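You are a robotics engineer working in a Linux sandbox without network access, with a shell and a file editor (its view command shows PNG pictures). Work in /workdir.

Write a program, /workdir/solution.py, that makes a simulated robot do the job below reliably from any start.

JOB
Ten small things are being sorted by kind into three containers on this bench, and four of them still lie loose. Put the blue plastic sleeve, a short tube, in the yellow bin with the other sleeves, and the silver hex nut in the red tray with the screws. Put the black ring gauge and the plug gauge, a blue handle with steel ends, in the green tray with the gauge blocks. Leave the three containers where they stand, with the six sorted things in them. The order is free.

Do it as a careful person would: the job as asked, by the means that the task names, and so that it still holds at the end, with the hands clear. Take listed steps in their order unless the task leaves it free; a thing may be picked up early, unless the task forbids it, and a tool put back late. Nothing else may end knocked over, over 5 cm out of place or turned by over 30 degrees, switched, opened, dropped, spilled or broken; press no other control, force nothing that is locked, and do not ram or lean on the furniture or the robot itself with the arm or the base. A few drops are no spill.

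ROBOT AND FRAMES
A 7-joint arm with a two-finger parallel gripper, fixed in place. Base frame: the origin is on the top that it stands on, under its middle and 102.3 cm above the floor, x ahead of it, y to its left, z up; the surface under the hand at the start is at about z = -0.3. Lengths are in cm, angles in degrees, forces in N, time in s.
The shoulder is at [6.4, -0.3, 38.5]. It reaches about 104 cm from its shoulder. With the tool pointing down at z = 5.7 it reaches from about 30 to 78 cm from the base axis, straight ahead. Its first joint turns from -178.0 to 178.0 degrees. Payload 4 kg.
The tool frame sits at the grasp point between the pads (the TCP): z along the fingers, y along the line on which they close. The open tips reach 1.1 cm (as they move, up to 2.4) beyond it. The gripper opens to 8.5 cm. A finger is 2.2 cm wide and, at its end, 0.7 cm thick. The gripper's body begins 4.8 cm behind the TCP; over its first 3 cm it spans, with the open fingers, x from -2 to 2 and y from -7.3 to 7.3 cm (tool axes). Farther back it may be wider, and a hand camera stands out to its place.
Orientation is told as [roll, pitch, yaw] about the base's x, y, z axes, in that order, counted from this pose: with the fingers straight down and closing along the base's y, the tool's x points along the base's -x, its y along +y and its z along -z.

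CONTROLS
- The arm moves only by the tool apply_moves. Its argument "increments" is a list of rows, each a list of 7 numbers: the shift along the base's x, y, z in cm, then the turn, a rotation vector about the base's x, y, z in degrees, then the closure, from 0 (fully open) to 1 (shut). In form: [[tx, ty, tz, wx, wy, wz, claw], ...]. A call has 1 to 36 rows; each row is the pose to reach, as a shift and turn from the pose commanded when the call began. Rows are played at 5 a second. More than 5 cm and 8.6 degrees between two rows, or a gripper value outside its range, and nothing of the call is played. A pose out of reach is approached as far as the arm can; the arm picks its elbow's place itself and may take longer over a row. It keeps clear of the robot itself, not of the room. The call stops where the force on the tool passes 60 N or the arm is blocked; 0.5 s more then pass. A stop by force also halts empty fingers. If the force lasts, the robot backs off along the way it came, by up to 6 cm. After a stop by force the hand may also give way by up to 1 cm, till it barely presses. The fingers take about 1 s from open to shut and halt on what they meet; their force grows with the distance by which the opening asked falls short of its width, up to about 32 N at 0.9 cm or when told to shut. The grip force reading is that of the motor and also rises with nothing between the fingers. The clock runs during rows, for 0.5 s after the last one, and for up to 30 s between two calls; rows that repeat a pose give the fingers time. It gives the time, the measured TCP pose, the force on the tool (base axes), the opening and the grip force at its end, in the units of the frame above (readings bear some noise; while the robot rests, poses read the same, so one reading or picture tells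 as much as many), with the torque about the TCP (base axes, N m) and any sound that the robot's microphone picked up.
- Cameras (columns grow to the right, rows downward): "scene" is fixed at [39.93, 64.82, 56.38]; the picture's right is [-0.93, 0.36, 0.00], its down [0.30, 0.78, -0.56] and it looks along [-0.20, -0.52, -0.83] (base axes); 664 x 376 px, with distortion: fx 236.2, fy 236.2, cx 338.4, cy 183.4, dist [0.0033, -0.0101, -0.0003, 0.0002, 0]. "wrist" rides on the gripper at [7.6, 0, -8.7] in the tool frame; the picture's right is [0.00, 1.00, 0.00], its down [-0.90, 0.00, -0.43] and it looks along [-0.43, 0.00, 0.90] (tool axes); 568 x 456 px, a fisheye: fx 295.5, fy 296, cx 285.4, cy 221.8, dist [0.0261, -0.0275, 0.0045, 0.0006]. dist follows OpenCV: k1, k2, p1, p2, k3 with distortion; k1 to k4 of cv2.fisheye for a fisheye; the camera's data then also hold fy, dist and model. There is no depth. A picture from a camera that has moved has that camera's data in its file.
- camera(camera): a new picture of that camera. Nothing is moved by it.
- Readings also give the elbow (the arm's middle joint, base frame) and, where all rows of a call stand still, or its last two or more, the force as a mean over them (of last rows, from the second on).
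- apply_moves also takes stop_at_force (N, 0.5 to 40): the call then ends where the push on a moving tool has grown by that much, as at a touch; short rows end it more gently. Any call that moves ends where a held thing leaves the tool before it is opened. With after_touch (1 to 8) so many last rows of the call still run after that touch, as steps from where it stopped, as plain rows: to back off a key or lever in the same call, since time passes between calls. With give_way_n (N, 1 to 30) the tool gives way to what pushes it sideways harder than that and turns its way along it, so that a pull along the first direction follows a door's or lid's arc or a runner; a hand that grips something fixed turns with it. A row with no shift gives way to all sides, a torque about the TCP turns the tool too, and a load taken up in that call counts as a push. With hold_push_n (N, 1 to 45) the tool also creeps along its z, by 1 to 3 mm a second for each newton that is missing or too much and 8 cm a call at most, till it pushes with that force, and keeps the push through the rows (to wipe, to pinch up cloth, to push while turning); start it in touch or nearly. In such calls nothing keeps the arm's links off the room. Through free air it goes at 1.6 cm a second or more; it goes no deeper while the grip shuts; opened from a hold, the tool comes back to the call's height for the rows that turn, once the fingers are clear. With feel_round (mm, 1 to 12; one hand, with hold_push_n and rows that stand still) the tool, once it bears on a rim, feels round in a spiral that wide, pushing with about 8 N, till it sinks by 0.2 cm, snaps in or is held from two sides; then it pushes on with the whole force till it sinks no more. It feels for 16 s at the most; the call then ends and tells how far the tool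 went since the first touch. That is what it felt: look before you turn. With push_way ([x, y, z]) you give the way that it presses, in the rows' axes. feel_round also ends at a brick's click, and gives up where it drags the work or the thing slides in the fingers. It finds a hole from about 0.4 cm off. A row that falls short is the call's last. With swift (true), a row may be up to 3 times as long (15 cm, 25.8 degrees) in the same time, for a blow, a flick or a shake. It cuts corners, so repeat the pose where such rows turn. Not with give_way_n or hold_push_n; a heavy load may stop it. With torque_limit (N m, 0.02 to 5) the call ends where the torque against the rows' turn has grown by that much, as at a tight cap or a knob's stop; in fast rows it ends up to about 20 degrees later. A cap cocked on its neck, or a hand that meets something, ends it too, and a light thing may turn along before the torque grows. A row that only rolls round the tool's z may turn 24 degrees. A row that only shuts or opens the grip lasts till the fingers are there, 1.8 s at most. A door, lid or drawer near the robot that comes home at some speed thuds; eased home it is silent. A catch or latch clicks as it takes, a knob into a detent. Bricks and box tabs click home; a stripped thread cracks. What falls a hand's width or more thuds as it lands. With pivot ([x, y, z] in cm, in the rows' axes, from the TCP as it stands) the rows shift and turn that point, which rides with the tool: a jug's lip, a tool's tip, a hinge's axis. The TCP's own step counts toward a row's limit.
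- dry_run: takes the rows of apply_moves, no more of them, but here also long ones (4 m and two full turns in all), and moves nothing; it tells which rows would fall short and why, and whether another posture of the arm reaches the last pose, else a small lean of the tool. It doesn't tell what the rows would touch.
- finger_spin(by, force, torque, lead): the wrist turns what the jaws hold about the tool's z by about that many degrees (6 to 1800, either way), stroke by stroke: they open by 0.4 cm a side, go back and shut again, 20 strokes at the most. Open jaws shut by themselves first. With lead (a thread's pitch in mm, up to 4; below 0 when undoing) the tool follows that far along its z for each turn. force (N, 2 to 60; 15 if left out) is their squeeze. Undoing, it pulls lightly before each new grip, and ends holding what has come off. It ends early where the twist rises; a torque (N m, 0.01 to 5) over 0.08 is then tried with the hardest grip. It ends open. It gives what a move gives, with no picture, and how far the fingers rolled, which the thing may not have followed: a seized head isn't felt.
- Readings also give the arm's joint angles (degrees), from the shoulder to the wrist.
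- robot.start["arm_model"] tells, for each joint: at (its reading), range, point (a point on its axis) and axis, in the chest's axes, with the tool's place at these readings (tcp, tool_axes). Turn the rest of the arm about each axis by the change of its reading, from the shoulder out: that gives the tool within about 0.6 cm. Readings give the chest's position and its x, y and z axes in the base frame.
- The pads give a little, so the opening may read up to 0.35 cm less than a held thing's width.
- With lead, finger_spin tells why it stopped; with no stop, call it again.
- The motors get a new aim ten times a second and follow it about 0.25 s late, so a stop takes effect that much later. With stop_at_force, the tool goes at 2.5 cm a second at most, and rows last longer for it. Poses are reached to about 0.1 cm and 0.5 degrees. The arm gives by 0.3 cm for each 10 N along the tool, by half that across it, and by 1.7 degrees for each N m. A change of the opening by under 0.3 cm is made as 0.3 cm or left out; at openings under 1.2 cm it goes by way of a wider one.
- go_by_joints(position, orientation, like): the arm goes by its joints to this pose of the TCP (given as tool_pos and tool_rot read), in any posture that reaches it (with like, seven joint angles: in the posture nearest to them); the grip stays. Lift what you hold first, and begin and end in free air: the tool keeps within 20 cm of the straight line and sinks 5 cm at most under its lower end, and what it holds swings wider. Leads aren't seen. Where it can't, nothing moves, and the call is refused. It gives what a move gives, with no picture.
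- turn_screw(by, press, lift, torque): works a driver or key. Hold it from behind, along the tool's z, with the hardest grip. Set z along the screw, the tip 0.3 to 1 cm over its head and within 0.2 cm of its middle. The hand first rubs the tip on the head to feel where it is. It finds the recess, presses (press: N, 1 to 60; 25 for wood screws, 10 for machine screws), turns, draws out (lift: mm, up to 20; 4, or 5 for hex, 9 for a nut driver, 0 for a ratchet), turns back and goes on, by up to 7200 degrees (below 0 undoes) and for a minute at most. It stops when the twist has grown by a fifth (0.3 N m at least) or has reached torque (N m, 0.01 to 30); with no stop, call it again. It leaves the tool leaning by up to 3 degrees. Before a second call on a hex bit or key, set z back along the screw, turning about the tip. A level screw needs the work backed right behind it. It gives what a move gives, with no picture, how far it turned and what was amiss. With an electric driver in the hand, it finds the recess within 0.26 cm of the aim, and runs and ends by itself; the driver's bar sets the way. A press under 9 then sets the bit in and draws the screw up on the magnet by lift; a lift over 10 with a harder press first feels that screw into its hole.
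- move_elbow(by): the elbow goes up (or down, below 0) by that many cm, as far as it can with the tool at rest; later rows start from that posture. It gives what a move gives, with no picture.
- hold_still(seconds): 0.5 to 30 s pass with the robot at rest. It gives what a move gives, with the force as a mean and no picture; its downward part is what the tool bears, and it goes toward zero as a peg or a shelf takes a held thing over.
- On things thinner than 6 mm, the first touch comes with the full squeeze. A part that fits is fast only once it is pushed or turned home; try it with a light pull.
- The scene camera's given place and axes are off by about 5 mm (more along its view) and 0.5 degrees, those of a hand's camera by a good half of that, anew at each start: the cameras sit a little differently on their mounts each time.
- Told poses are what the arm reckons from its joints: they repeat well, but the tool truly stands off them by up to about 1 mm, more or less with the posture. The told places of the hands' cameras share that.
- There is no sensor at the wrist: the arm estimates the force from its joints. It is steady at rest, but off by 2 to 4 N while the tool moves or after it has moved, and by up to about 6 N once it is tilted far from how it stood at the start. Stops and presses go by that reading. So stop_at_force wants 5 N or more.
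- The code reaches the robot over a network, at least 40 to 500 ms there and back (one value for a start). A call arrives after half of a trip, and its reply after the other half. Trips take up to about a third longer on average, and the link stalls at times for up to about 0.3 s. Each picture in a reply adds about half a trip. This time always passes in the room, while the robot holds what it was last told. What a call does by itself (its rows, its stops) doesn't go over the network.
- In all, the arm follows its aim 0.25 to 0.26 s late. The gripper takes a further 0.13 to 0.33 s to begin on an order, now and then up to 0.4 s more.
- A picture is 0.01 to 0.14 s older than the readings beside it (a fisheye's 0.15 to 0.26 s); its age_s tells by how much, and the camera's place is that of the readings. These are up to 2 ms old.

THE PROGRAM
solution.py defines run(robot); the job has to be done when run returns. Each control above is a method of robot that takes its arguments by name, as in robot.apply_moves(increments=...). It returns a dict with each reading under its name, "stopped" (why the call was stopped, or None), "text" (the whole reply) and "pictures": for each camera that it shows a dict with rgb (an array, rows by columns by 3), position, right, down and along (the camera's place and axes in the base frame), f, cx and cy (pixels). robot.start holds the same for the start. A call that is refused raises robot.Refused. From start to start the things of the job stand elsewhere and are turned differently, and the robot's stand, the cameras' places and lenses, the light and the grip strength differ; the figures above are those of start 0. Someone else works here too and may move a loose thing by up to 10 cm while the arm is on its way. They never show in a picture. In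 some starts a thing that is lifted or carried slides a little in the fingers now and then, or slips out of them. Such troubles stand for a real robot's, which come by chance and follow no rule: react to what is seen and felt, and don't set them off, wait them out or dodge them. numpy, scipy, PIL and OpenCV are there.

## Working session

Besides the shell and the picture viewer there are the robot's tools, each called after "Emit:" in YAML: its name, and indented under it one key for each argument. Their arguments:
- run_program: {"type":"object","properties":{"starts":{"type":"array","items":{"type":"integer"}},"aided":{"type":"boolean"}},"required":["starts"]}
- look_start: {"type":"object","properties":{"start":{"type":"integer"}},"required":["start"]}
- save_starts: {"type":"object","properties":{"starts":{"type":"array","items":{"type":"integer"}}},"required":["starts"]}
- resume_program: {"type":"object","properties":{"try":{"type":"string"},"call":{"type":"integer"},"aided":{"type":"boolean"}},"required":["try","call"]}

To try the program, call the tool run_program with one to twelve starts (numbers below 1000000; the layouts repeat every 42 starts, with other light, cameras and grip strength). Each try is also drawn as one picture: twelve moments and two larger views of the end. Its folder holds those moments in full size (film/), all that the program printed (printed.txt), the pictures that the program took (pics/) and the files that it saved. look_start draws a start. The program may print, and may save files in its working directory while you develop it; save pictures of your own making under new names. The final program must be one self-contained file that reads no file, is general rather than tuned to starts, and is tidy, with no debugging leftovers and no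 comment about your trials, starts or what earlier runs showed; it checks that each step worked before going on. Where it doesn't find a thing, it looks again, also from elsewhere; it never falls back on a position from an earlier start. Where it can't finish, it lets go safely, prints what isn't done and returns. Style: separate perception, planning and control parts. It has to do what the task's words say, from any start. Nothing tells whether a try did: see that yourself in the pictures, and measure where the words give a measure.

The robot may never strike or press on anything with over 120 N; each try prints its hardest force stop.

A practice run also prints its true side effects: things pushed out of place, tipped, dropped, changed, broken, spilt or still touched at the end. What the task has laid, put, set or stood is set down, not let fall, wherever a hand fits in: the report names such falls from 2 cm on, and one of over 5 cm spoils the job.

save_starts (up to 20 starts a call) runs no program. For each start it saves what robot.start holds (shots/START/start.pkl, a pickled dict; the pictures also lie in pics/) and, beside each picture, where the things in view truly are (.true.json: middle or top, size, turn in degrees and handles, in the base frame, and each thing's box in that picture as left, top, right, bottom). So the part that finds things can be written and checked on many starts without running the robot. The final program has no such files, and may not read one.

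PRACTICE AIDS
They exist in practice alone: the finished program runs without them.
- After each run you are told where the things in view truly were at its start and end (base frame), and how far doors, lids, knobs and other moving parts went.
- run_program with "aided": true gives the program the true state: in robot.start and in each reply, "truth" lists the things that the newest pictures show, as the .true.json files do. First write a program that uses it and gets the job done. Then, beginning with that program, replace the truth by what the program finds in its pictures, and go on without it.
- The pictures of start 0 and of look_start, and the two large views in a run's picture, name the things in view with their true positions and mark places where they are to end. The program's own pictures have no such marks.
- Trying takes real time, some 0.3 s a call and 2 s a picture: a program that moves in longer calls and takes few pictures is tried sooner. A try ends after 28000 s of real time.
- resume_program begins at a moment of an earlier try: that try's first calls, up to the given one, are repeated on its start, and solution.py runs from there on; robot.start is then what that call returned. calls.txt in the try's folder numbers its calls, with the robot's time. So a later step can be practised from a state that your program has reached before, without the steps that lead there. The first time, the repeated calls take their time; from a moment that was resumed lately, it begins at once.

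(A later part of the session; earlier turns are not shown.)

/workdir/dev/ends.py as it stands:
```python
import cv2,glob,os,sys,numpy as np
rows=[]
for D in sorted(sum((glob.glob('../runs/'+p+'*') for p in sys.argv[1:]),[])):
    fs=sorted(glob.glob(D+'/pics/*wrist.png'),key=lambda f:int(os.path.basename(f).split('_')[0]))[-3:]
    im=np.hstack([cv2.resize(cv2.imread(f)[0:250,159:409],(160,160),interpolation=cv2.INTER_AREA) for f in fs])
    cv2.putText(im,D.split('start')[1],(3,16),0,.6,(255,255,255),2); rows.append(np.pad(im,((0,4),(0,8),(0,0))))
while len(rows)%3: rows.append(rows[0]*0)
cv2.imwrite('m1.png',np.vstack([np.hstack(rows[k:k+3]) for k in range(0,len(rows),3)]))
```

Emit:
run_program:
  starts: [16832,16833,16834,16835,16836,16837,16838,16839,16840,16841]

```text
start 16832: the program ran to its end; ended at 260 s after 107 calls; force stops 0; side effects: none; picture: runs/037_start16832/film.png
truly, at the start (base frame, cm): protective sleeve middle [81.4, 19.9, 2.2], turned 153.0 degrees; yellow parts bin top [51.8, -0.7, -0.1], turned 50.0 degrees; hex nut middle [44.9, 27.7, 0.3], turned -135.0 degrees; reject tray top [32.5, 22.3, 0.0], turned 40.0 degrees; ring gauge middle [35.4, -31.2, 0.5], turned -176.0 degrees; pass tray top [25.9, -13.4, 0.0], turned 40.0 degrees; plug gauge middle [20.6, -47.5, 0.5], turned 144.0 degrees; protective sleeve middle [57.2, -5.2, 2.6], turned 40.0 degrees; parts bin middle [51.8, -0.7, 3.8], turned 50.0 degrees; protective sleeve middle [46.4, 3.8, 2.6], turned 40.0 degrees; spray bottle trigger middle [78.4, 8.6, 22.1], turned to -0.0 degrees (shut 0.0, open 20.0); pass tray middle [25.9, -13.4, 0.7], turned 40.0 degrees; spray bottle middle [81.2, 11.0, 13.0], turned 40.0 degrees; gauge block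 middle [21.7, -20.8, 0.5], turned 40.0 degrees; cap screw middle [31.4, 15.6, 1.0], turned 40.0 degrees; gauge block middle [17.8, -16.2, 0.5], turned 40.0 degrees
truly, at the end (base frame, cm): protective sleeve middle [51.4, -3.1, 2.6], turned 44.0 degrees; yellow parts bin top [51.8, -0.7, -0.1], turned 50.0 degrees; hex nut middle [34.1, 23.5, 0.8], turned -136.0 degrees; reject tray top [32.5, 22.3, 0.0], turned 40.0 degrees; ring gauge middle [26.5, -15.6, 1.0], turned 154.0 degrees; pass tray top [25.9, -13.4, 0.0], turned 40.0 degrees; plug gauge middle [29.2, -10.2, 1.0], turned 164.0 degrees; cap screw middle [26.0, 21.4, 2.2], turned 40.0 degrees; cap screw middle [31.4, 15.6, 1.0], turned 40.0 degrees; reject tray middle [32.5, 22.3, 0.7], turned 40.0 degrees; protective sleeve middle [46.4, 3.8, 2.6], turned 40.0 degrees; parts bin middle [51.8, -0.7, 3.8], turned 50.0 degrees
truly, parts that move: spray bottle trigger turns from 0 (shut) to 20 (open) degrees: -0 at the start, -0 to -0 on the way, -0 at the end

start 16833: the program ran to its end; ended at 286 s after 136 calls; force stops 0; side effects: none; picture: runs/037_start16833/film.png
truly, at the start (base frame, cm): protective sleeve middle [31.3, 15.1, 2.1], turned 143.0 degrees; yellow parts bin top [47.2, 14.0, -0.2], turned -173.0 degrees; hex nut middle [14.7, -22.4, 0.2], turned -9.0 degrees; reject tray top [45.5, -15.9, -0.1], turned 177.0 degrees; ring gauge middle [68.1, 22.1, 0.4], turned -20.0 degrees; pass tray top [74.7, 5.5, -0.1], turned 177.0 degrees; plug gauge middle [94.1, 26.5, 0.4], turned -132.0 degrees; protective sleeve middle [46.4, 21.0, 2.5], turned 177.0 degrees; parts bin middle [47.2, 14.0, 3.7], turned -173.0 degrees; protective sleeve middle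 [48.0, 7.1, 2.5], turned 177.0 degrees; spray bottle middle [17.7, 25.7, 12.9], turned 177.0 degrees; pass tray middle [74.7, 5.5, 0.6], turned 177.0 degrees; cap screw middle [50.8, -11.8, 0.9], turned 177.0 degrees
truly, at the end (base frame, cm): protective sleeve middle [46.3, 14.0, 2.5], turned 163.0 degrees; yellow parts bin top [47.2, 14.0, -0.2], turned -173.0 degrees; hex nut middle [43.5, -15.8, 0.7], turned 60.0 degrees; reject tray top [45.5, -15.9, -0.1], turned 177.0 degrees; ring gauge middle [75.9, 7.5, 0.9], turned 9.0 degrees; pass tray top [74.7, 5.5, -0.1], turned 177.0 degrees; plug gauge middle [69.5, 6.3, 0.9], turned 122.0 degrees; cap screw middle [50.8, -19.7, 2.1], turned 177.0 degrees; cap screw middle [50.8, -11.8, 0.9], turned 177.0 degrees; reject tray middle [45.5, -15.9, 0.6], turned 177.0 degrees; protective sleeve middle [48.0, 7.1, 2.5], turned 177.0 degrees; parts bin middle [47.2, 14.0, 3.7], turned -173.0 degrees
truly, parts that move: spray bottle trigger turns from 0 (shut) to 20 (open) degrees: -0 at the start, -0 to -0 on the way, -0 at the end
The hex nut: the move was stopped: stopped in row 9: the held thing left the tool; the commanded pose is now the measured one.

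start 16834: the program ran to its end; ended at 216 s after 105 calls; force stops 0; side effects: none; picture: runs/037_start16834/film.png
truly, at the start (base frame, cm): protective sleeve middle [37.2, -13.5, 1.9], turned -49.0 degrees; yellow parts bin top [54.9, -16.6, -0.4], turned 149.0 degrees; hex nut middle [46.8, -31.0, 0.0], turned -160.0 degrees; reject tray top [35.0, -39.1, -0.3], turned 139.0 degrees; ring gauge middle [79.0, -27.2, 0.2], turned 156.0 degrees; pass tray top [71.2, -40.4, -0.3], turned 139.0 degrees; plug gauge middle [88.1, -27.1, 0.2], turned -127.0 degrees; spray bottle trigger middle [41.7, 8.3, 21.8], turned to -0.0 degrees (shut 0.0, open 20.0); spray bottle middle [38.9, 10.7, 12.7], turned 139.0 degrees; protective sleeve middle [58.5, -10.7, 2.3], turned 139.0 degrees; parts bin middle [54.9, -16.6, 3.5], turned 149.0 degrees; protective sleeve middle [51.2, -22.6, 2.3], turned 139.0 degrees
truly, at the end (base frame, cm): protective sleeve middle [55.2, -16.5, 2.3], turned -110.0 degrees; yellow parts bin top [54.9, -16.6, -0.4], turned 149.0 degrees; hex nut middle [34.3, -38.7, 0.5], turned -90.0 degrees; reject tray top [35.0, -39.1, -0.3], turned 139.0 degrees; ring gauge middle [67.4, -35.8, 0.7], turned 143.0 degrees; pass tray top [71.2, -40.4, -0.3], turned 139.0 degrees; plug gauge middle [72.9, -42.2, 0.7], turned -114.0 degrees; reject tray middle [35.0, -39.1, 0.4], turned 139.0 degrees; cap screw middle [36.8, -45.4, 1.9], turned 139.0 degrees; cap screw middle [41.7, -39.2, 0.7], turned 139.0 degrees; protective sleeve middle [51.2, -22.6, 2.3], turned 139.0 degrees; parts bin middle [54.9, -16.6, 3.5], turned 149.0 degrees
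truly, parts that move: spray bottle trigger turns from 0 (shut) to 20 (open) degrees: -0 at the start, -0 to -0 on the way, -0 at the end

start 16835: the program ran to its end; ended at 246 s after 125 calls; force stops 0; side effects: none; picture: runs/037_start16835/film.png
truly, at the start (base frame, cm): protective sleeve middle [19.7, -19.0, 2.3], turned -126.0 degrees; yellow parts bin top [59.8, -19.4, 0.1], turned 147.0 degrees; hex nut middle [40.1, -8.3, 0.4], turned 113.0 degrees; reject tray top [39.4, -41.4, 0.2], turned 137.0 degrees; ring gauge middle [83.2, -19.6, 0.7], turned -139.0 degrees; pass tray top [75.5, -43.7, 0.2], turned 137.0 degrees; plug gauge middle [93.5, -36.0, 0.6], turned -102.0 degrees; protective sleeve middle [56.0, -25.3, 2.7], turned 137.0 degrees; cap screw middle [46.1, -41.6, 1.1], turned 137.0 degrees; reject tray middle [39.4, -41.4, 0.9], turned 137.0 degrees; parts bin middle [59.8, -19.4, 3.9], turned 147.0 degrees; spray bottle trigger middle [47.4, 5.9, 22.2], turned to -0.0 degrees (shut 0.0, open 20.0); cap screw middle [41.0, -47.7, 2.4], turned 137.0 degrees; protective sleeve middle [63.6, -13.6, 2.7], turned 137.0 degrees; spray bottle middle [44.7, 8.4, 13.1], turned 137.0 degrees
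truly, at the end (base frame, cm): protective sleeve middle [59.2, -18.8, 2.7], turned -156.0 degrees; yellow parts bin top [59.8, -19.4, 0.1], turned 147.0 degrees; hex nut middle [38.1, -39.9, 0.9], turned 73.0 degrees; reject tray top [39.4, -41.4, 0.2], turned 137.0 degrees; ring gauge middle [77.1, -45.0, 1.2], turned -159.0 degrees; pass tray top [75.5, -43.7, 0.2], turned 137.0 degrees; plug gauge middle [72.0, -40.6, 1.1], turned -94.0 degrees; reject tray middle [39.4, -41.4, 0.9], turned 137.0 degrees; cap screw middle [41.0, -47.7, 2.4], turned 137.0 degrees; cap screw middle [46.1, -41.6, 1.1], turned 137.0 degrees; protective sleeve middle [56.0, -25.3, 2.7], turned 137.0 degrees; parts bin middle [59.8, -19.4, 3.9], turned 147.0 degrees
truly, parts that move: spray bottle trigger turns from 0 (shut) to 20 (open) degrees: -0 at the start, -0 to -0 on the way, -0 at the end
The plug gauge: it no longer lies where it was seen.

start 16836: the program ran to its end; ended at 195 s after 100 calls; force stops 0; side effects: none; picture: runs/037_start16836/film.png
truly, at the start (base frame, cm): protective sleeve middle [59.3, 34.4, 2.1], turned 118.0 degrees; yellow parts bin top [49.1, -2.6, -0.2], turned 52.0 degrees; hex nut middle [64.4, 29.6, 0.2], turned 12.0 degrees; reject tray top [29.1, 19.7, -0.1], turned 42.0 degrees; ring gauge middle [47.4, -23.9, 0.4], turned -57.0 degrees; pass tray top [23.6, -16.1, -0.1], turned 42.0 degrees; plug gauge middle [29.3, -36.1, 0.4], turned -78.0 degrees; protective sleeve middle [54.6, -6.9, 2.5], turned 42.0 degrees; parts bin middle [49.1, -2.6, 3.7], turned 52.0 degrees; protective sleeve middle [43.6, 1.7, 2.5], turned 42.0 degrees; pass tray middle [23.6, -16.1, 0.6], turned 42.0 degrees
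truly, at the end (base frame, cm): protective sleeve middle [49.1, -2.3, 2.5], turned 8.0 degrees; yellow parts bin top [49.1, -2.6, -0.2], turned 52.0 degrees; hex nut middle [32.7, 23.0, 0.7], turned 42.0 degrees; reject tray top [29.1, 19.7, -0.1], turned 42.0 degrees; ring gauge middle [23.4, -17.3, 0.9], turned -97.0 degrees; pass tray top [23.6, -16.1, -0.1], turned 42.0 degrees; plug gauge middle [28.3, -12.1, 0.9], turned -18.0 degrees; cap screw middle [28.3, 13.1, 0.9], turned 42.0 degrees; cap screw middle [22.7, 18.7, 2.1], turned 42.0 degrees; reject tray middle [29.1, 19.7, 0.6], turned 42.0 degrees; protective sleeve middle [43.6, 1.7, 2.5], turned 42.0 degrees; parts bin middle [49.1, -2.6, 3.7], turned 52.0 degrees
truly, parts that move: spray bottle trigger turns from 0 (shut) to 20 (open) degrees: -0 at the start, -0 to -0 on the way, -0 at the end

start 16837: the program ran to its end; ended at 226 s after 106 calls; force stops 0; side effects: none; picture: runs/037_start16837/film.png
truly, at the start (base frame, cm): protective sleeve middle [18.9, 20.8, 2.6], turned -2.0 degrees; yellow parts bin top [46.0, -4.0, 0.4], turned 142.0 degrees; hex nut middle [37.0, 11.8, 0.7], turned -66.0 degrees; reject tray top [23.7, -24.1, 0.5], turned 132.0 degrees; ring gauge middle [65.8, -6.9, 1.0], turned -86.0 degrees; pass tray top [59.5, -29.5, 0.5], turned 132.0 degrees; plug gauge middle [79.7, -21.8, 0.9], turned 29.0 degrees; protective sleeve middle [41.7, -9.5, 3.0], turned 132.0 degrees; parts bin middle [46.0, -4.0, 4.2], turned 142.0 degrees; protective sleeve middle [50.4, 1.5, 3.0], turned 132.0 degrees; pass tray middle [59.5, -29.5, 1.2], turned 132.0 degrees; gauge block middle [67.1, -33.5, 0.9], turned 132.0 degrees; cap screw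 middle [30.4, -24.9, 1.4], turned 132.0 degrees; spray bottle trigger middle [35.8, 22.3, 22.5], turned to -0.0 degrees (shut 0.0, open 20.0); gauge block middle [62.7, -37.5, 0.9], turned 132.0 degrees
truly, at the end (base frame, cm): protective sleeve middle [45.3, -3.8, 3.0], turned -72.0 degrees; yellow parts bin top [46.0, -4.0, 0.4], turned 142.0 degrees; hex nut middle [23.8, -22.5, 1.2], turned -96.0 degrees; reject tray top [23.7, -24.1, 0.5], turned 132.0 degrees; ring gauge middle [61.7, -29.0, 1.5], turned -66.0 degrees; pass tray top [59.5, -29.5, 0.5], turned 132.0 degrees; plug gauge middle [56.3, -26.1, 1.4], turned -101.0 degrees; cap screw middle [24.8, -30.5, 2.7], turned 132.0 degrees; cap screw middle [30.4, -24.9, 1.4], turned 132.0 degrees; reject tray middle [23.7, -24.1, 1.2], turned 132.0 degrees; protective sleeve middle [41.7, -9.5, 3.0], turned 132.0 degrees; parts bin middle [46.0, -4.0, 4.2], turned 142.0 degrees
truly, parts that move: spray bottle trigger turns from 0 (shut) to 20 (open) degrees: -0 at the start, -0 to -0 on the way, -0 at the end

start 16838: the program ran to its end; ended at 263 s after 134 calls; force stops 0; side effects: none; picture: runs/037_start16838/film.png
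truly, at the start (base frame, cm): protective sleeve middle [31.3, 3.0, 1.8], turned 153.0 degrees; yellow parts bin top [56.4, -5.8, -0.4], turned 149.0 degrees; hex nut middle [41.1, -16.8, -0.1], turned -163.0 degrees; reject tray top [36.8, -28.6, -0.3], turned 139.0 degrees; ring gauge middle [77.1, -3.2, 0.2], turned -54.0 degrees; pass tray top [73.0, -29.4, -0.3], turned 139.0 degrees; plug gauge middle [84.6, -18.5, 0.1], turned 29.0 degrees; cap screw middle [38.7, -34.8, 1.9], turned 139.0 degrees; reject tray middle [36.8, -28.6, 0.4], turned 139.0 degrees; cap screw middle [43.5, -28.6, 0.7], turned 139.0 degrees
truly, at the end (base frame, cm): protective sleeve middle [55.5, -5.4, 2.2], turned 166.0 degrees; yellow parts bin top [56.4, -5.8, -0.4], turned 149.0 degrees; hex nut middle [36.0, -28.0, 0.4], turned 130.0 degrees; reject tray top [36.8, -28.6, -0.3], turned 139.0 degrees; ring gauge middle [75.1, -28.7, 0.7], turned -45.0 degrees; pass tray top [73.0, -29.4, -0.3], turned 139.0 degrees; plug gauge middle [69.3, -26.7, 0.6], turned -92.0 degrees; reject tray middle [36.8, -28.6, 0.4], turned 139.0 degrees; cap screw middle [38.7, -34.8, 1.9], turned 139.0 degrees; cap screw middle [43.5, -28.6, 0.7], turned 139.0 degrees; protective sleeve middle [52.8, -11.8, 2.2], turned 139.0 degrees; parts bin middle [56.4, -5.8, 3.4], turned 149.0 degrees
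truly, parts that move: spray bottle trigger turns from 0 (shut) to 20 (open) degrees: -0 at the start, -0 to -0 on the way, -0 at the end
The sleeve: the move was stopped: stopped in row 7: the held thing left the tool; the commanded pose is now the measured one.
The plug gauge: it no longer lies where it was seen.
The ring gauge: it didn't come up with the hand.

start 16839: the program ran to its end; ended at 230 s after 107 calls; force stops 0; side effects: none; picture: runs/037_start16839/film.png
truly, at the start (base frame, cm): protective sleeve middle [40.9, 61.6, 2.6], turned 148.0 degrees; yellow parts bin top [37.6, 33.2, 0.3], turned 97.0 degrees; hex nut middle [28.8, 59.8, 0.7], turned -113.0 degrees; reject tray top [7.6, 34.6, 0.4], turned 87.0 degrees; ring gauge middle [49.3, 17.6, 0.9], turned -152.0 degrees; pass tray top [29.2, 5.5, 0.4], turned 87.0 degrees; plug gauge middle [48.6, -10.1, 0.9], turned 51.0 degrees; protective sleeve middle [30.6, 32.3, 3.0], turned 87.0 degrees; parts bin middle [37.6, 33.2, 4.2], turned 97.0 degrees; spray bottle trigger middle [48.9, 59.0, 22.4], turned to -0.0 degrees (shut 0.0, open 20.0); protective sleeve middle [44.5, 34.0, 3.0], turned 87.0 degrees; cap screw middle [11.8, 29.3, 1.4], turned 87.0 degrees; reject tray middle [7.6, 34.6, 1.1], turned 87.0 degrees; cap screw middle [3.9, 29.3, 2.6], turned 87.0 degrees; spray bottle middle [49.0, 62.7, 13.4], turned 87.0 degrees; pass tray middle [29.2, 5.5, 1.1], turned 87.0 degrees
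truly, at the end (base frame, cm): protective sleeve middle [37.0, 32.3, 3.0], turned 38.0 degrees; yellow parts bin top [37.6, 33.2, 0.3], turned 97.0 degrees; hex nut middle [10.2, 38.6, 1.2], turned -163.0 degrees; reject tray top [7.6, 34.6, 0.4], turned 87.0 degrees; ring gauge middle [31.1, 4.9, 1.4], turned 159.0 degrees; pass tray top [29.2, 5.5, 0.4], turned 87.0 degrees; plug gauge middle [29.8, 11.0, 1.4], turned 32.0 degrees; cap screw middle [11.8, 29.3, 1.4], turned 87.0 degrees; protective sleeve middle [30.6, 32.3, 3.0], turned 87.0 degrees; cap screw middle [3.9, 29.3, 2.6], turned 87.0 degrees; reject tray middle [7.6, 34.6, 1.1], turned 87.0 degrees; parts bin middle [37.6, 33.2, 4.2], turned 97.0 degrees; pass tray middle [29.2, 5.5, 1.1], turned 87.0 degrees; protective sleeve middle [44.5, 34.0, 3.0], turned 87.0 degrees; gauge block middle [25.9, -2.3, 0.9], turned 87.0 degrees
truly, parts that move: spray bottle trigger turns from 0 (shut) to 20 (open) degrees: -0 at the start, -0 to -0 on the way, -0 at the end

start 16840: the program ran to its end; ended at 240 s after 122 calls; force stops 0; side effects: none; picture: runs/037_start16840/film.png
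truly, at the start (base frame, cm): protective sleeve middle [20.6, 20.3, 2.3], turned 113.0 degrees; yellow parts bin top [57.8, 33.7, 0.1], turned -171.0 degrees; hex nut middle [23.4, 36.7, 0.4], turned -32.0 degrees; reject tray top [57.4, 3.7, 0.2], turned 179.0 degrees; ring gauge middle [89.7, 48.9, 0.7], turned 96.0 degrees; pass tray top [85.7, 26.3, 0.2], turned 179.0 degrees; plug gauge middle [83.4, 43.1, 0.6], turned -86.0 degrees; spray bottle trigger middle [31.7, 44.1, 22.2], turned to -0.0 degrees (shut 0.0, open 20.0); spray bottle middle [28.0, 44.1, 13.2], turned 179.0 degrees; protective sleeve middle [58.9, 26.8, 2.7], turned 179.0 degrees; parts bin middle [57.8, 33.7, 3.9], turned -171.0 degrees; protective sleeve middle [56.7, 40.6, 2.7], turned 179.0 degrees; cap screw middle [62.6, 8.1, 1.2], turned 179.0 degrees; reject tray middle [57.4, 3.7, 0.9], turned 179.0 degrees; cap screw middle [62.9, 0.2, 2.4], turned 179.0 degrees
truly, at the end (base frame, cm): protective sleeve middle [56.9, 33.5, 2.7], turned 22.0 degrees; yellow parts bin top [57.8, 33.7, 0.1], turned -171.0 degrees; hex nut middle [56.5, 3.8, 0.9], turned 54.0 degrees; reject tray top [57.4, 3.7, 0.2], turned 179.0 degrees; ring gauge middle [86.9, 24.6, 1.2], turned 36.0 degrees; pass tray top [85.7, 26.4, 0.2], turned 179.0 degrees; plug gauge middle [80.4, 26.4, 1.1], turned -129.0 degrees; reject tray middle [57.4, 3.7, 0.9], turned 179.0 degrees; cap screw middle [62.9, 0.2, 2.4], turned 179.0 degrees; cap screw middle [62.6, 8.1, 1.2], turned 179.0 degrees; protective sleeve middle [58.9, 26.8, 2.7], turned 179.0 degrees; parts bin middle [57.8, 33.7, 3.9], turned -171.0 degrees
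truly, parts that move: spray bottle trigger turns from 0 (shut) to 20 (open) degrees: -0 at the start, -0 to -0 on the way, -0 at the end
The plug gauge: the move was stopped: stopped in row 7: the held thing left the tool; the commanded pose is now the measured one.

start 16841: the program ran to its end; ended at 223 s after 103 calls; force stops 0; side effects: none; picture: runs/037_start16841/film.png
truly, at the start (base frame, cm): protective sleeve middle [34.3, 47.9, 2.6], turned 90.0 degrees; yellow parts bin top [36.9, 25.6, 0.4], turned 101.0 degrees; hex nut middle [13.3, 65.9, 0.7], turned 49.0 degrees; reject tray top [6.9, 25.0, 0.5], turned 91.0 degrees; ring gauge middle [46.9, 11.4, 1.0], turned 169.0 degrees; pass tray top [30.4, -2.5, 0.5], turned 91.0 degrees; plug gauge middle [47.3, -2.1, 0.9], turned 80.0 degrees; protective sleeve middle [43.8, 26.9, 3.0], turned 91.0 degrees; spray bottle trigger middle [46.4, 52.1, 22.5], turned to -0.0 degrees (shut 0.0, open 20.0); parts bin middle [36.9, 25.6, 4.2], turned 101.0 degrees; protective sleeve middle [30.0, 24.2, 3.0], turned 91.0 degrees
truly, at the end (base frame, cm): protective sleeve middle [35.8, 25.6, 3.0], turned 71.0 degrees; yellow parts bin top [36.9, 25.6, 0.4], turned 101.0 degrees; hex nut middle [8.4, 29.1, 1.2], turned 39.0 degrees; reject tray top [6.9, 25.0, 0.5], turned 91.0 degrees; ring gauge middle [32.4, -3.1, 1.5], turned 149.0 degrees; pass tray top [30.4, -2.5, 0.5], turned 91.0 degrees; plug gauge middle [30.7, 3.1, 1.4], turned 40.0 degrees; cap screw middle [11.4, 20.0, 1.4], turned 91.0 degrees; cap screw middle [3.5, 19.5, 2.7], turned 91.0 degrees; reject tray middle [6.9, 25.0, 1.2], turned 91.0 degrees; protective sleeve middle [30.0, 24.2, 3.0], turned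 91.0 degrees; parts bin middle [36.9, 25.6, 4.2], turned 101.0 degrees; protective sleeve middle [43.8, 26.9, 3.0], turned 91.0 degrees
truly, parts that move: spray bottle trigger turns from 0 (shut) to 20 (open) degrees: -0 at the start, -0 to -0 on the way, -0 at the end
```

```bash
cd /workdir/dev && python ends.py 037_
```

```text
(no output)
```

View /workdir/dev/m1.png

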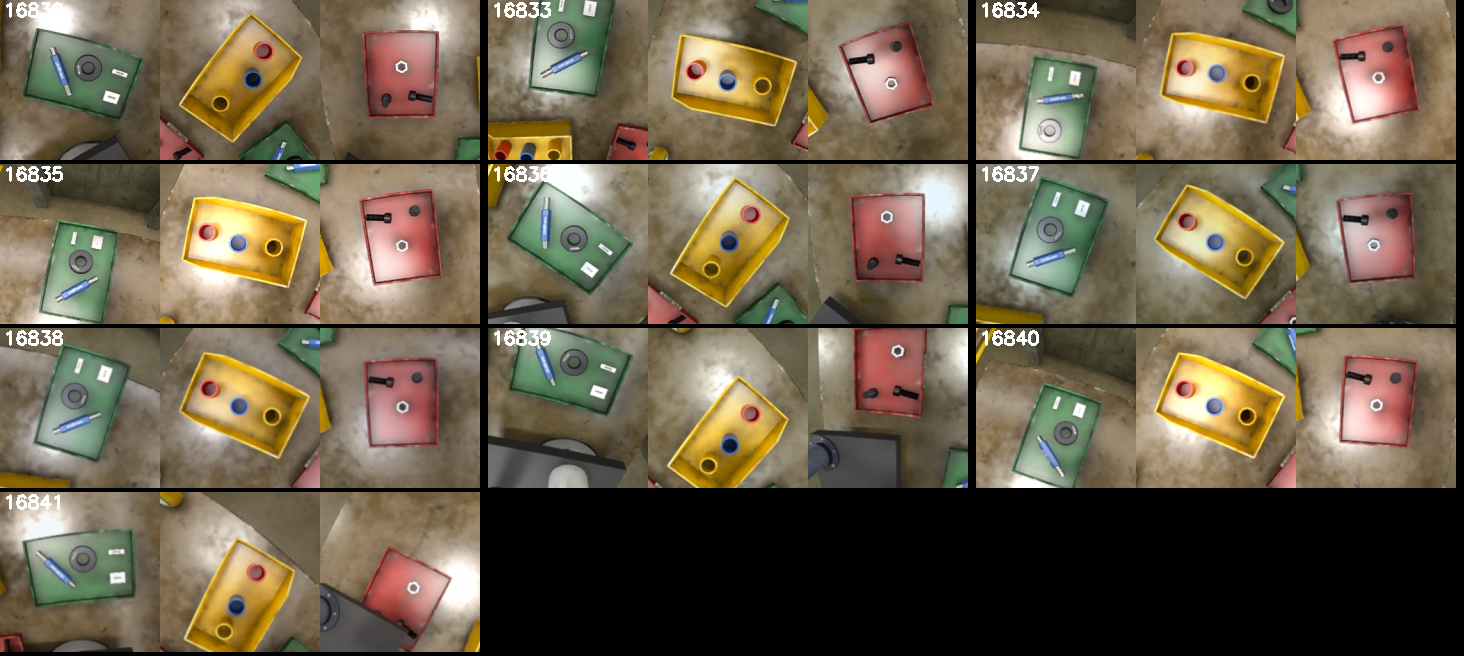

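Emit:
run_program:
  starts: [16842,16843,16844,16845,16846,16847,16848,16849,16850,16851,16852]

```text
start 16842: the program ran to its end; ended at 237 s after 118 calls; force stops 0; side effects: none; picture: runs/038_start16842/film.png
truly, at the start (base frame, cm): protective sleeve middle [15.7, 60.7, 1.8], turned -92.0 degrees; yellow parts bin top [38.4, 27.5, -0.5], turned 98.0 degrees; hex nut middle [28.9, 63.8, -0.1], turned -61.0 degrees; reject tray top [8.4, 28.7, -0.4], turned 88.0 degrees; ring gauge middle [48.3, 8.8, 0.1], turned -84.0 degrees; pass tray top [30.3, -0.2, -0.4], turned 88.0 degrees; plug gauge middle [48.1, -13.4, 0.1], turned -63.0 degrees; reject tray middle [8.4, 28.7, 0.3], turned 88.0 degrees; cap screw middle [4.7, 23.4, 1.8], turned 88.0 degrees; cap screw middle [12.6, 23.4, 0.6], turned 88.0 degrees; protective sleeve middle [31.5, 26.5, 2.2], turned 88.0 degrees; parts bin middle [38.4, 27.5, 3.4], turned 98.0 degrees
truly, at the end (base frame, cm): protective sleeve middle [38.3, 27.8, 2.2], turned 149.0 degrees; yellow parts bin top [38.4, 27.5, -0.5], turned 98.0 degrees; hex nut middle [10.5, 32.8, 0.4], turned -11.0 degrees; reject tray top [8.4, 28.7, -0.4], turned 88.0 degrees; ring gauge middle [32.2, -1.1, 0.6], turned -124.0 degrees; pass tray top [30.3, -0.2, -0.4], turned 88.0 degrees; plug gauge middle [31.0, 5.1, 0.6], turned 36.0 degrees; protective sleeve middle [31.5, 26.5, 2.2], turned 88.0 degrees; cap screw middle [12.6, 23.4, 0.6], turned 88.0 degrees; reject tray middle [8.4, 28.7, 0.3], turned 88.0 degrees; parts bin middle [38.4, 27.5, 3.4], turned 98.0 degrees; cap screw middle [4.7, 23.4, 1.8], turned 88.0 degrees; protective sleeve middle [45.4, 28.4, 2.2], turned 88.0 degrees
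truly, parts that move: spray bottle trigger turns from 0 (shut) to 20 (open) degrees: -0 at the start, -0 to -0 on the way, -0 at the end

start 16843: the program ran to its end; ended at 190 s after 93 calls; force stops 0; side effects: none; picture: runs/038_start16843/film.png
truly, at the start (base frame, cm): protective sleeve middle [43.2, -14.1, 2.4], turned -135.0 degrees; yellow parts bin top [27.2, -33.1, 0.2], turned 5.0 degrees; hex nut middle [66.9, -13.5, 0.5], turned -126.0 degrees; reject tray top [30.0, -3.2, 0.3], turned -5.0 degrees; ring gauge middle [9.4, -51.7, 0.8], turned -36.0 degrees; pass tray top [0.0, -23.5, 0.3], turned -5.0 degrees; plug gauge middle [-1.0, -40.2, 0.7], turned 80.0 degrees; spray bottle trigger middle [52.4, -45.6, 22.3], turned to -0.0 degrees (shut 0.0, open 20.0); parts bin middle [27.2, -33.1, 4.0], turned 5.0 degrees; protective sleeve middle [26.6, -26.1, 2.8], turned -5.0 degrees; protective sleeve middle [27.7, -40.1, 2.8], turned -5.0 degrees; spray bottle middle [56.0, -45.9, 13.2], turned -5.0 degrees; cap screw middle [24.5, -7.1, 1.2], turned -5.0 degrees
truly, at the end (base frame, cm): protective sleeve middle [27.4, -33.1, 2.8], turned 109.0 degrees; yellow parts bin top [27.2, -33.1, 0.2], turned 5.0 degrees; hex nut middle [35.2, -3.6, 1.0], turned -126.0 degrees; reject tray top [30.0, -3.2, 0.3], turned -5.0 degrees; ring gauge middle [-1.2, -25.5, 1.3], turned -67.0 degrees; pass tray top [0.0, -23.5, 0.3], turned -5.0 degrees; plug gauge middle [4.6, -23.7, 1.2], turned 121.0 degrees; cap screw middle [24.9, 0.8, 2.5], turned -5.0 degrees; cap screw middle [24.5, -7.1, 1.2], turned -5.0 degrees; reject tray middle [30.0, -3.2, 1.0], turned -5.0 degrees; protective sleeve middle [26.6, -26.1,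 2.8], turned -5.0 degrees; parts bin middle [27.2, -33.1, 4.0], turned 5.0 degrees
truly, parts that move: spray bottle trigger turns from 0 (shut) to 20 (open) degrees: -0 at the start, -0 to -0 on the way, -0 at the end

start 16844: the program ran to its end; ended at 249 s after 117 calls; force stops 0; side effects: none; picture: runs/038_start16844/film.png
truly, at the start (base frame, cm): protective sleeve middle [38.1, -14.5, 2.6], turned -97.0 degrees; yellow parts bin top [51.0, -22.6, 0.3], turned 145.0 degrees; hex nut middle [15.0, -22.0, 0.7], turned 29.0 degrees; reject tray top [29.6, -43.7, 0.4], turned 135.0 degrees; ring gauge middle [68.4, -25.4, 0.9], turned -50.0 degrees; pass tray top [65.7, -47.4, 0.4], turned 135.0 degrees; plug gauge middle [82.7, -42.9, 0.9], turned -173.0 degrees; spray bottle trigger middle [39.5, 3.2, 22.5], turned to -0.0 degrees (shut 0.0, open 20.0); spray bottle middle [36.9, 5.8, 13.4], turned 135.0 degrees; protective sleeve middle [55.0, -16.9, 3.0], turned 135.0 degrees; parts bin middle [51.0, -22.6, 4.2], turned 145.0 degrees; protective sleeve middle [46.9, -28.3, 3.0], turned 135.0 degrees
truly, at the end (base frame, cm): protective sleeve middle [51.0, -22.7, 3.0], turned -67.0 degrees; yellow parts bin top [51.0, -22.6, 0.3], turned 145.0 degrees; hex nut middle [28.3, -42.3, 1.2], turned 79.0 degrees; reject tray top [29.6, -43.7, 0.4], turned 135.0 degrees; ring gauge middle [65.3, -49.3, 1.4], turned -109.0 degrees; pass tray top [65.7, -47.4, 0.4], turned 135.0 degrees; plug gauge middle [61.8, -43.8, 1.4], turned -175.0 degrees; cap screw middle [31.0, -50.1, 2.6], turned 135.0 degrees; reject tray middle [29.6, -43.7, 1.1], turned 135.0 degrees; cap screw middle [36.3, -44.2, 1.4], turned 135.0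 degrees; protective sleeve middle [46.9, -28.3, 3.0], turned 135.0 degrees; parts bin middle [51.0, -22.6, 4.2], turned 145.0 degrees
truly, parts that move: spray bottle trigger turns from 0 (shut) to 20 (open) degrees: -0 at the start, -0 to -0 on the way, -0 at the end
The plug gauge: the move was stopped: stopped in row 4: the held thing left the tool; the commanded pose is now the measured one.

start 16845: the program ran to its end; ended at 239 s after 106 calls; force stops 0; side effects: none; picture: runs/038_start16845/film.png
truly, at the start (base frame, cm): protective sleeve middle [42.0, 40.1, 1.7], turned 153.0 degrees; yellow parts bin top [53.1, 10.9, -0.6], turned 60.0 degrees; hex nut middle [34.8, 49.5, -0.2], turned -38.0 degrees; reject tray top [30.0, 30.0, -0.5], turned 50.0 degrees; ring gauge middle [52.0, -11.3, 0.0], turned 137.0 degrees; pass tray top [29.8, -6.2, -0.5], turned 50.0 degrees; plug gauge middle [41.8, -26.0, 0.0], turned 53.0 degrees; gauge block middle [27.0, -14.3, 0.0], turned 50.0 degrees; pass tray middle [29.8, -6.2, 0.2], turned 50.0 degrees; protective sleeve middle [59.2, 7.4, 2.1], turned 50.0 degrees; gauge block middle [22.4, -10.4, 0.0], turned 50.0 degrees
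truly, at the end (base frame, cm): protective sleeve middle [54.0, 10.7, 2.1], turned 113.0 degrees; yellow parts bin top [53.1, 10.9, -0.6], turned 60.0 degrees; hex nut middle [33.2, 33.8, 0.3], turned -68.0 degrees; reject tray top [30.0, 30.0, -0.5], turned 50.0 degrees; ring gauge middle [31.5, -7.1, 0.5], turned 30.0 degrees; pass tray top [29.8, -6.2, -0.5], turned 50.0 degrees; plug gauge middle [34.3, -1.6, 0.5], turned -7.0 degrees; cap screw middle [23.8, 28.0, 1.7], turned 50.0 degrees; cap screw middle [30.1, 23.3, 0.5], turned 50.0 degrees; reject tray middle [30.0, 30.0, 0.2], turned 50.0 degrees; protective sleeve middle [47.0, 14.4, 2.1], turned 50.0 degrees; parts bin middle [53.1, 10.9, 3.3], turned 60.0 degrees
truly, parts that move: spray bottle trigger turns from 0 (shut) to 20 (open) degrees: -0 at the start, -0 to -0 on the way, -0 at the end

start 16846: the program ran to its end; ended at 289 s after 121 calls; force stops 0; side effects: none; picture: runs/038_start16846/film.png
truly, at the start (base frame, cm): protective sleeve middle [15.3, -7.7, 2.3], turned -127.0 degrees; yellow parts bin top [50.8, -24.8, 0.0], turned 150.0 degrees; hex nut middle [3.4, -18.1, 0.4], turned 98.0 degrees; reject tray top [31.4, -47.7, 0.1], turned 140.0 degrees; ring gauge middle [91.0, -36.6, 0.6], turned 139.0 degrees; pass tray top [67.7, -48.3, 0.1], turned 140.0 degrees; plug gauge middle [87.4, -25.2, 0.6], turned 119.0 degrees; reject tray middle [31.4, -47.7, 0.8], turned 140.0 degrees; cap screw middle [33.4, -53.9, 2.3], turned 140.0 degrees; cap screw middle [38.1, -47.6, 1.1], turned 140.0 degrees; protective sleeve middle [47.3, -30.9, 2.7], turned 140.0 degrees; spray bottle trigger middle [37.2, -0.2, 22.2], turned to -0.0 degrees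 (shut 0.0, open 20.0); parts bin middle [50.8, -24.8, 3.9], turned 150.0 degrees
truly, at the end (base frame, cm): protective sleeve middle [49.6, -22.9, 2.7], turned -123.0 degrees; yellow parts bin top [50.8, -24.8, 0.0], turned 150.0 degrees; hex nut middle [30.3, -45.6, 0.9], turned 148.0 degrees; reject tray top [31.4, -47.7, 0.1], turned 140.0 degrees; ring gauge middle [69.6, -47.6, 1.1], turned 159.0 degrees; pass tray top [67.7, -48.3, 0.1], turned 140.0 degrees; plug gauge middle [63.9, -44.6, 1.1], turned 89.0 degrees; reject tray middle [31.4, -47.7, 0.8], turned 140.0 degrees; cap screw middle [33.4, -53.9, 2.3], turned 140.0 degrees; cap screw middle [38.1, -47.7, 1.1], turned 140.0 degrees; protective sleeve middle [47.3, -30.9, 2.7], turned 140.0 degrees; parts bin middle [50.8, -24.8, 3.9], turned 150.0 degrees; spray bottle trigger middle [37.2, -0.2, 22.2], turned to -0.0 degrees (shut 0.0, open 20.0)
truly, parts that move: spray bottle trigger turns from 0 (shut) to 20 (open) degrees: -0 at the start, -0 to -0 on the way, -0 at the end
The plug gauge: it no longer lies where it was seen.

start 16847: the program ran to its end; ended at 240 s after 121 calls; force stops 0; side effects: none; picture: runs/038_start16847/film.png
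truly, at the start (base frame, cm): protective sleeve middle [31.8, 6.7, 1.7], turned 107.0 degrees; yellow parts bin top [52.4, -20.3, -0.5], turned 142.0 degrees; hex nut middle [27.4, -9.4, -0.2], turned -27.0 degrees; reject tray top [30.2, -40.5, -0.4], turned 132.0 degrees; ring gauge middle [68.7, -27.6, 0.1], turned -89.0 degrees; pass tray top [66.0, -45.7, -0.4], turned 132.0 degrees; plug gauge middle [79.6, -30.1, 0.0], turned -162.0 degrees; protective sleeve middle [48.1, -25.8, 2.1], turned 132.0 degrees; parts bin middle [52.4, -20.3, 3.3], turned 142.0 degrees; protective sleeve middle [56.7, -14.8, 2.1], turned 132.0 degrees; spray bottle trigger middle [42.0, 5.9, 21.6], turned to -0.0 degrees (shut 0.0, open 20.0); cap screw middle [36.9, -41.3, 0.5], turned 132.0 degrees; reject tray middle [30.2, -40.5, 0.3], turned 132.0 degrees; cap screw middle [31.3, -46.9, 1.8], turned 132.0 degrees; pass tray middle [66.0, -45.7, 0.3], turned 132.0 degrees; spray bottle middle [39.6, 8.7, 12.6], turned 132.0 degrees
truly, at the end (base frame, cm): protective sleeve middle [51.8, -19.9, 2.1], turned 135.0 degrees; yellow parts bin top [52.4, -20.3, -0.5], turned 142.0 degrees; hex nut middle [29.0, -39.0, 0.3], turned -47.0 degrees; reject tray top [30.2, -40.5, -0.4], turned 132.0 degrees; ring gauge middle [68.2, -45.3, 0.6], turned -99.0 degrees; pass tray top [66.0, -45.7, -0.4], turned 132.0 degrees; plug gauge middle [62.9, -41.5, 0.5], turned 80.0 degrees; cap screw middle [31.3, -46.9, 1.8], turned 132.0 degrees; cap screw middle [36.9, -41.3, 0.5], turned 132.0 degrees; reject tray middle [30.2, -40.5, 0.3], turned 132.0 degrees; protective sleeve middle [48.1, -25.8, 2.1], turned 132.0 degrees; parts bin middle [52.4, -20.3, 3.3], turned 142.0 degrees
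truly, parts that move: spray bottle trigger turns from 0 (shut) to 20 (open) degrees: -0 at the start, -0 to -0 on the way, -0 at the end
The sleeve: it no longer lies where it was seen.
The ring gauge: it didn't come up with the hand.

start 16848: the program ran to its end; ended at 233 s after 116 calls; force stops 0; side effects: none; picture: runs/038_start16848/film.png
truly, at the start (base frame, cm): protective sleeve middle [19.9, 24.1, 2.3], turned 1.0 degrees; yellow parts bin top [35.4, 56.9, 0.1], turned -129.0 degrees; hex nut middle [40.5, 18.8, 0.4], turned 80.0 degrees; reject tray top [55.2, 34.4, 0.2], turned -139.0 degrees; ring gauge middle [20.2, 68.2, 0.7], turned 15.0 degrees; pass tray top [61.1, 70.2, 0.2], turned -139.0 degrees; plug gauge middle [40.7, 79.2, 0.6], turned 156.0 degrees; reject tray middle [55.2, 34.4, 0.9], turned -139.0 degrees; cap screw middle [61.7, 35.4, 2.4], turned -139.0 degrees; cap screw middle [56.1, 41.1, 1.1], turned -139.0 degrees
truly, at the end (base frame, cm): protective sleeve middle [35.6, 57.1, 2.7], turned -47.0 degrees; yellow parts bin top [35.4, 56.9, 0.1], turned -129.0 degrees; hex nut middle [54.7, 34.0, 0.9], turned 99.0 degrees; reject tray top [55.2, 34.4, 0.2], turned -139.0 degrees; ring gauge middle [63.5, 70.9, 1.2], turned -83.0 degrees; pass tray top [61.1, 70.2, 0.2], turned -139.0 degrees; plug gauge middle [58.3, 68.4, 1.1], turned 90.0 degrees; reject tray middle [55.2, 34.4, 0.9], turned -139.0 degrees; cap screw middle [61.7, 35.4, 2.4], turned -139.0 degrees; cap screw middle [56.1, 41.1, 1.1], turned -139.0 degrees; protective sleeve middle [40.9, 52.6, 2.7], turned -139.0 degrees; parts bin middle [35.4, 56.9, 3.9], turned -129.0 degrees
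truly, parts that move: spray bottle trigger turns from 0 (shut) to 20 (open) degrees: -0 at the start, -0 to -0 on the way, -0 at the end
The plug gauge: the fingers shut to 1.2 cm, not to its width.
Taking the plug gauge back: the move was stopped: stopped in row 2: the held thing left the tool; the commanded pose is now the measured one.

start 16849: the program ran to its end; ended at 264 s after 108 calls; force stops 0; side effects: none; picture: runs/038_start16849/film.png
truly, at the start (base frame, cm): protective sleeve middle [45.4, -7.5, 2.0], turned 74.0 degrees; yellow parts bin top [59.8, -27.6, -0.3], turned 140.0 degrees; hex nut middle [30.5, -7.7, 0.1], turned 128.0 degrees; reject tray top [36.7, -46.8, -0.2], turned 130.0 degrees; ring gauge middle [82.0, -32.9, 0.3], turned 65.0 degrees; pass tray top [72.3, -53.6, -0.2], turned 130.0 degrees; plug gauge middle [85.5, -44.2, 0.3], turned -171.0 degrees; spray bottle trigger middle [50.6, -0.9, 21.8], turned to -0.0 degrees (shut 0.0, open 20.0); spray bottle middle [48.3, 1.9, 12.8], turned 130.0 degrees; oil can middle [21.5, 26.3, 8.6], turned 160.0 degrees
truly, at the end (base frame, cm): protective sleeve middle [60.0, -27.7, 2.4], turned 84.0 degrees; yellow parts bin top [59.8, -27.6, -0.3], turned 140.0 degrees; hex nut middle [35.2, -42.5, 0.6], turned 87.0 degrees; reject tray top [36.7, -46.8, -0.2], turned 130.0 degrees; ring gauge middle [72.8, -49.7, 0.8], turned 109.0 degrees; pass tray top [72.3, -53.6, -0.2], turned 130.0 degrees; plug gauge middle [68.2, -52.8, 0.8], turned 122.0 degrees; reject tray middle [36.7, -46.8, 0.5], turned 130.0 degrees; cap screw middle [37.5, -53.3, 2.0], turned 130.0 degrees; cap screw middle [43.4, -47.9, 0.8], turned 130.0 degrees; protective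 sleeve middle [55.3, -33.0, 2.4], turned 130.0 degrees; parts bin middle [59.8, -27.6, 3.6], turned 140.0 degrees
truly, parts that move: spray bottle trigger turns from 0 (shut) to 20 (open) degrees: -0 at the start, -0 to -0 on the way, -0 at the end
The hex nut: the move was stopped: stopped in row 17: the held thing left the tool; the commanded pose is now the measured one.
The ring gauge: it no longer lies where it was seen.

start 16850: the program ran to its end; ended at 406 s after 194 calls; force stops 0; side effects: none; picture: runs/038_start16850/film.png
truly, at the start (base frame, cm): protective sleeve middle [0.7, 34.1, 2.2], turned 17.0 degrees; yellow parts bin top [20.2, 59.3, 0.0], turned -129.0 degrees; hex nut middle [-0.2, 24.5, 0.3], turned -41.0 degrees; reject tray top [40.0, 36.8, 0.1], turned -139.0 degrees; ring gauge middle [30.1, 79.9, 0.6], turned -126.0 degrees; pass tray top [45.9, 72.5, 0.1], turned -139.0 degrees; plug gauge middle [37.4, 92.0, 0.5], turned -50.0 degrees; spray bottle trigger middle [-6.2, 49.5, 22.1], turned to -0.0 degrees (shut 0.0, open 20.0); spray bottle middle [-8.9, 47.1, 13.0], turned -139.0 degrees; protective sleeve middle [14.7, 63.7, 2.6], turned -139.0 degrees
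truly, at the end (base frame, cm): protective sleeve middle [18.2, 58.7, 2.6], turned 63.0 degrees; yellow parts bin top [20.2, 59.3, 0.0], turned -129.0 degrees; hex nut middle [31.5, 34.8, 1.6], turned -157.0 degrees; reject tray top [40.0, 36.8, 0.1], turned -139.0 degrees; ring gauge middle [46.1, 75.7, 1.1], turned -127.0 degrees; pass tray top [45.9, 72.5, 0.1], turned -139.0 degrees; plug gauge middle [43.7, 70.0, 1.0], turned -169.0 degrees; cap screw middle [46.4, 37.8, 2.3], turned -139.0 degrees; reject tray middle [40.0, 36.8, 0.8], turned -139.0 degrees; cap screw middle [40.9, 43.4, 1.0], turned -139.0 degrees; protective sleeve middle [25.7, 55.0, 2.6], turned -139.0 degrees; parts bin middle [20.2, 59.3, 3.8], turned -129.0 degrees
truly, parts that move: spray bottle trigger turns from 0 (shut) to 20 (open) degrees: -0 at the start, -0 to -0 on the way, -0 at the end
The hex nut: it no longer lies where it was seen.
The hex nut: the move was stopped: stopped in row 3: the held thing left the tool; the commanded pose is now the measured one.
The plug gauge: the fingers shut to 0.8 cm, not to its width.

start 16851: the program ran to its end; ended at 270 s after 113 calls; force stops 0; side effects: none; picture: runs/038_start16851/film.png
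truly, at the start (base frame, cm): protective sleeve middle [31.7, -1.6, 2.0], turned -113.0 degrees; yellow parts bin top [45.8, 26.9, -0.3], turned -169.0 degrees; hex nut middle [10.5, 24.1, 0.1], turned -166.0 degrees; reject tray top [46.5, -3.1, -0.2], turned -179.0 degrees; ring gauge middle [59.8, 39.6, 0.3], turned 149.0 degrees; pass tray top [74.0, 20.5, -0.2], turned -179.0 degrees; plug gauge middle [73.8, 39.7, 0.3], turned -146.0 degrees; spray bottle trigger middle [19.2, 36.3, 21.8], turned to -0.0 degrees (shut 0.0, open 20.0); spray bottle middle [15.5, 36.2, 12.8], turned -179.0 degrees; protective sleeve middle [44.4, 33.7, 2.4], turned -179.0 degrees; parts bin middle [45.8, 26.9, 3.6], turned -169.0 degrees; protective sleeve middle [47.2, 20.0, 2.4], turned -179.0 degrees
truly, at the end (base frame, cm): protective sleeve middle [45.0, 26.8, 2.4], turned -53.0 degrees; yellow parts bin top [45.8, 26.9, -0.3], turned -169.0 degrees; hex nut middle [43.2, -1.9, 0.6], turned 110.0 degrees; reject tray top [46.5, -3.1, -0.2], turned -179.0 degrees; ring gauge middle [74.9, 18.7, 0.8], turned 59.0 degrees; pass tray top [74.0, 20.5, -0.2], turned -179.0 degrees; plug gauge middle [68.6, 20.0, 0.8], turned -126.0 degrees; reject tray middle [46.5, -3.1, 0.5], turned -179.0 degrees; cap screw middle [52.1, -6.5, 2.0], turned -179.0 degrees; cap screw middle [51.5, 1.4, 0.8], turned -179.0 degrees; protective sleeve middle [47.2, 20.0, 2.4], turned -179.0 degrees; parts bin middle [45.8, 26.9, 3.6], turned -169.0 degrees
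truly, parts that move: spray bottle trigger turns from 0 (shut) to 20 (open) degrees: -0 at the start, -0 to -0 on the way, -0 at the end
The plug gauge: it no longer lies where it was seen.

start 16852: the program ran to its end; ended at 485 s after 214 calls; force stops 0; side effects: none; picture: runs/038_start16852/film.png
truly, at the start (base frame, cm): protective sleeve middle [2.1, 26.0, 2.1], turned -33.0 degrees; yellow parts bin top [42.8, 38.2, -0.1], turned -163.0 degrees; hex nut middle [25.9, 35.2, 0.2], turned 144.0 degrees; reject tray top [46.3, 8.4, 0.0], turned -173.0 degrees; ring gauge middle [55.4, 52.6, 0.5], turned -148.0 degrees; pass tray top [71.5, 34.4, 0.0], turned -173.0 degrees; plug gauge middle [69.7, 56.0, 0.4], turned 71.0 degrees; cap screw middle [52.1, 5.5, 2.2], turned -173.0 degrees; reject tray middle [46.3, 8.4, 0.7], turned -173.0 degrees; cap screw middle [50.8, 13.3, 0.9], turned -173.0 degrees
truly, at the end (base frame, cm): protective sleeve middle [-1.9, 18.2, 2.1], turned -36.0 degrees; yellow parts bin top [42.8, 38.2, -0.1], turned -163.0 degrees; hex nut middle [45.2, 8.3, 0.7], turned 74.0 degrees; reject tray top [46.3, 8.4, 0.0], turned -173.0 degrees; ring gauge middle [72.7, 32.8, 1.0], turned 122.0 degrees; pass tray top [71.5, 34.4, 0.0], turned -173.0 degrees; plug gauge middle [66.9, 34.4, 0.9], turned 58.0 degrees; pass tray middle [71.5, 34.4, 0.7], turned -173.0 degrees; gauge block middle [79.8, 32.4, 0.4], turned -173.0 degrees; gauge block middle [79.1, 38.3, 0.4], turned -173.0 degrees; protective sleeve middle [44.8, 31.5, 2.5], turned -173.0 degrees; parts bin middle [42.8, 38.2, 3.7], turned -163.0 degrees; cap screw middle [50.8, 13.3, 0.9], turned -173.0 degrees; protective sleeve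 middle [40.8, 44.9, 2.5], turned -173.0 degrees; cap screw middle [52.1, 5.5, 2.2], turned -173.0 degrees
truly, parts that move: spray bottle trigger turns from 0 (shut) to 20 (open) degrees: -0 at the start, -0 to -0 on the way, -0 at the end
The sleeve: it no longer lies where it was seen.
The sleeve: it wasn't found.
The plug gauge: the move was stopped: stopped in row 5: the held thing left the tool; the commanded pose is now the measured one.
The sleeve: it wasn't found.
The sleeve: it wasn't found.
Not done: the sleeve isn't in the yellow bin.
```

```bash
cd /workdir/dev && python ends.py 038_
```

```text
(no output)
```

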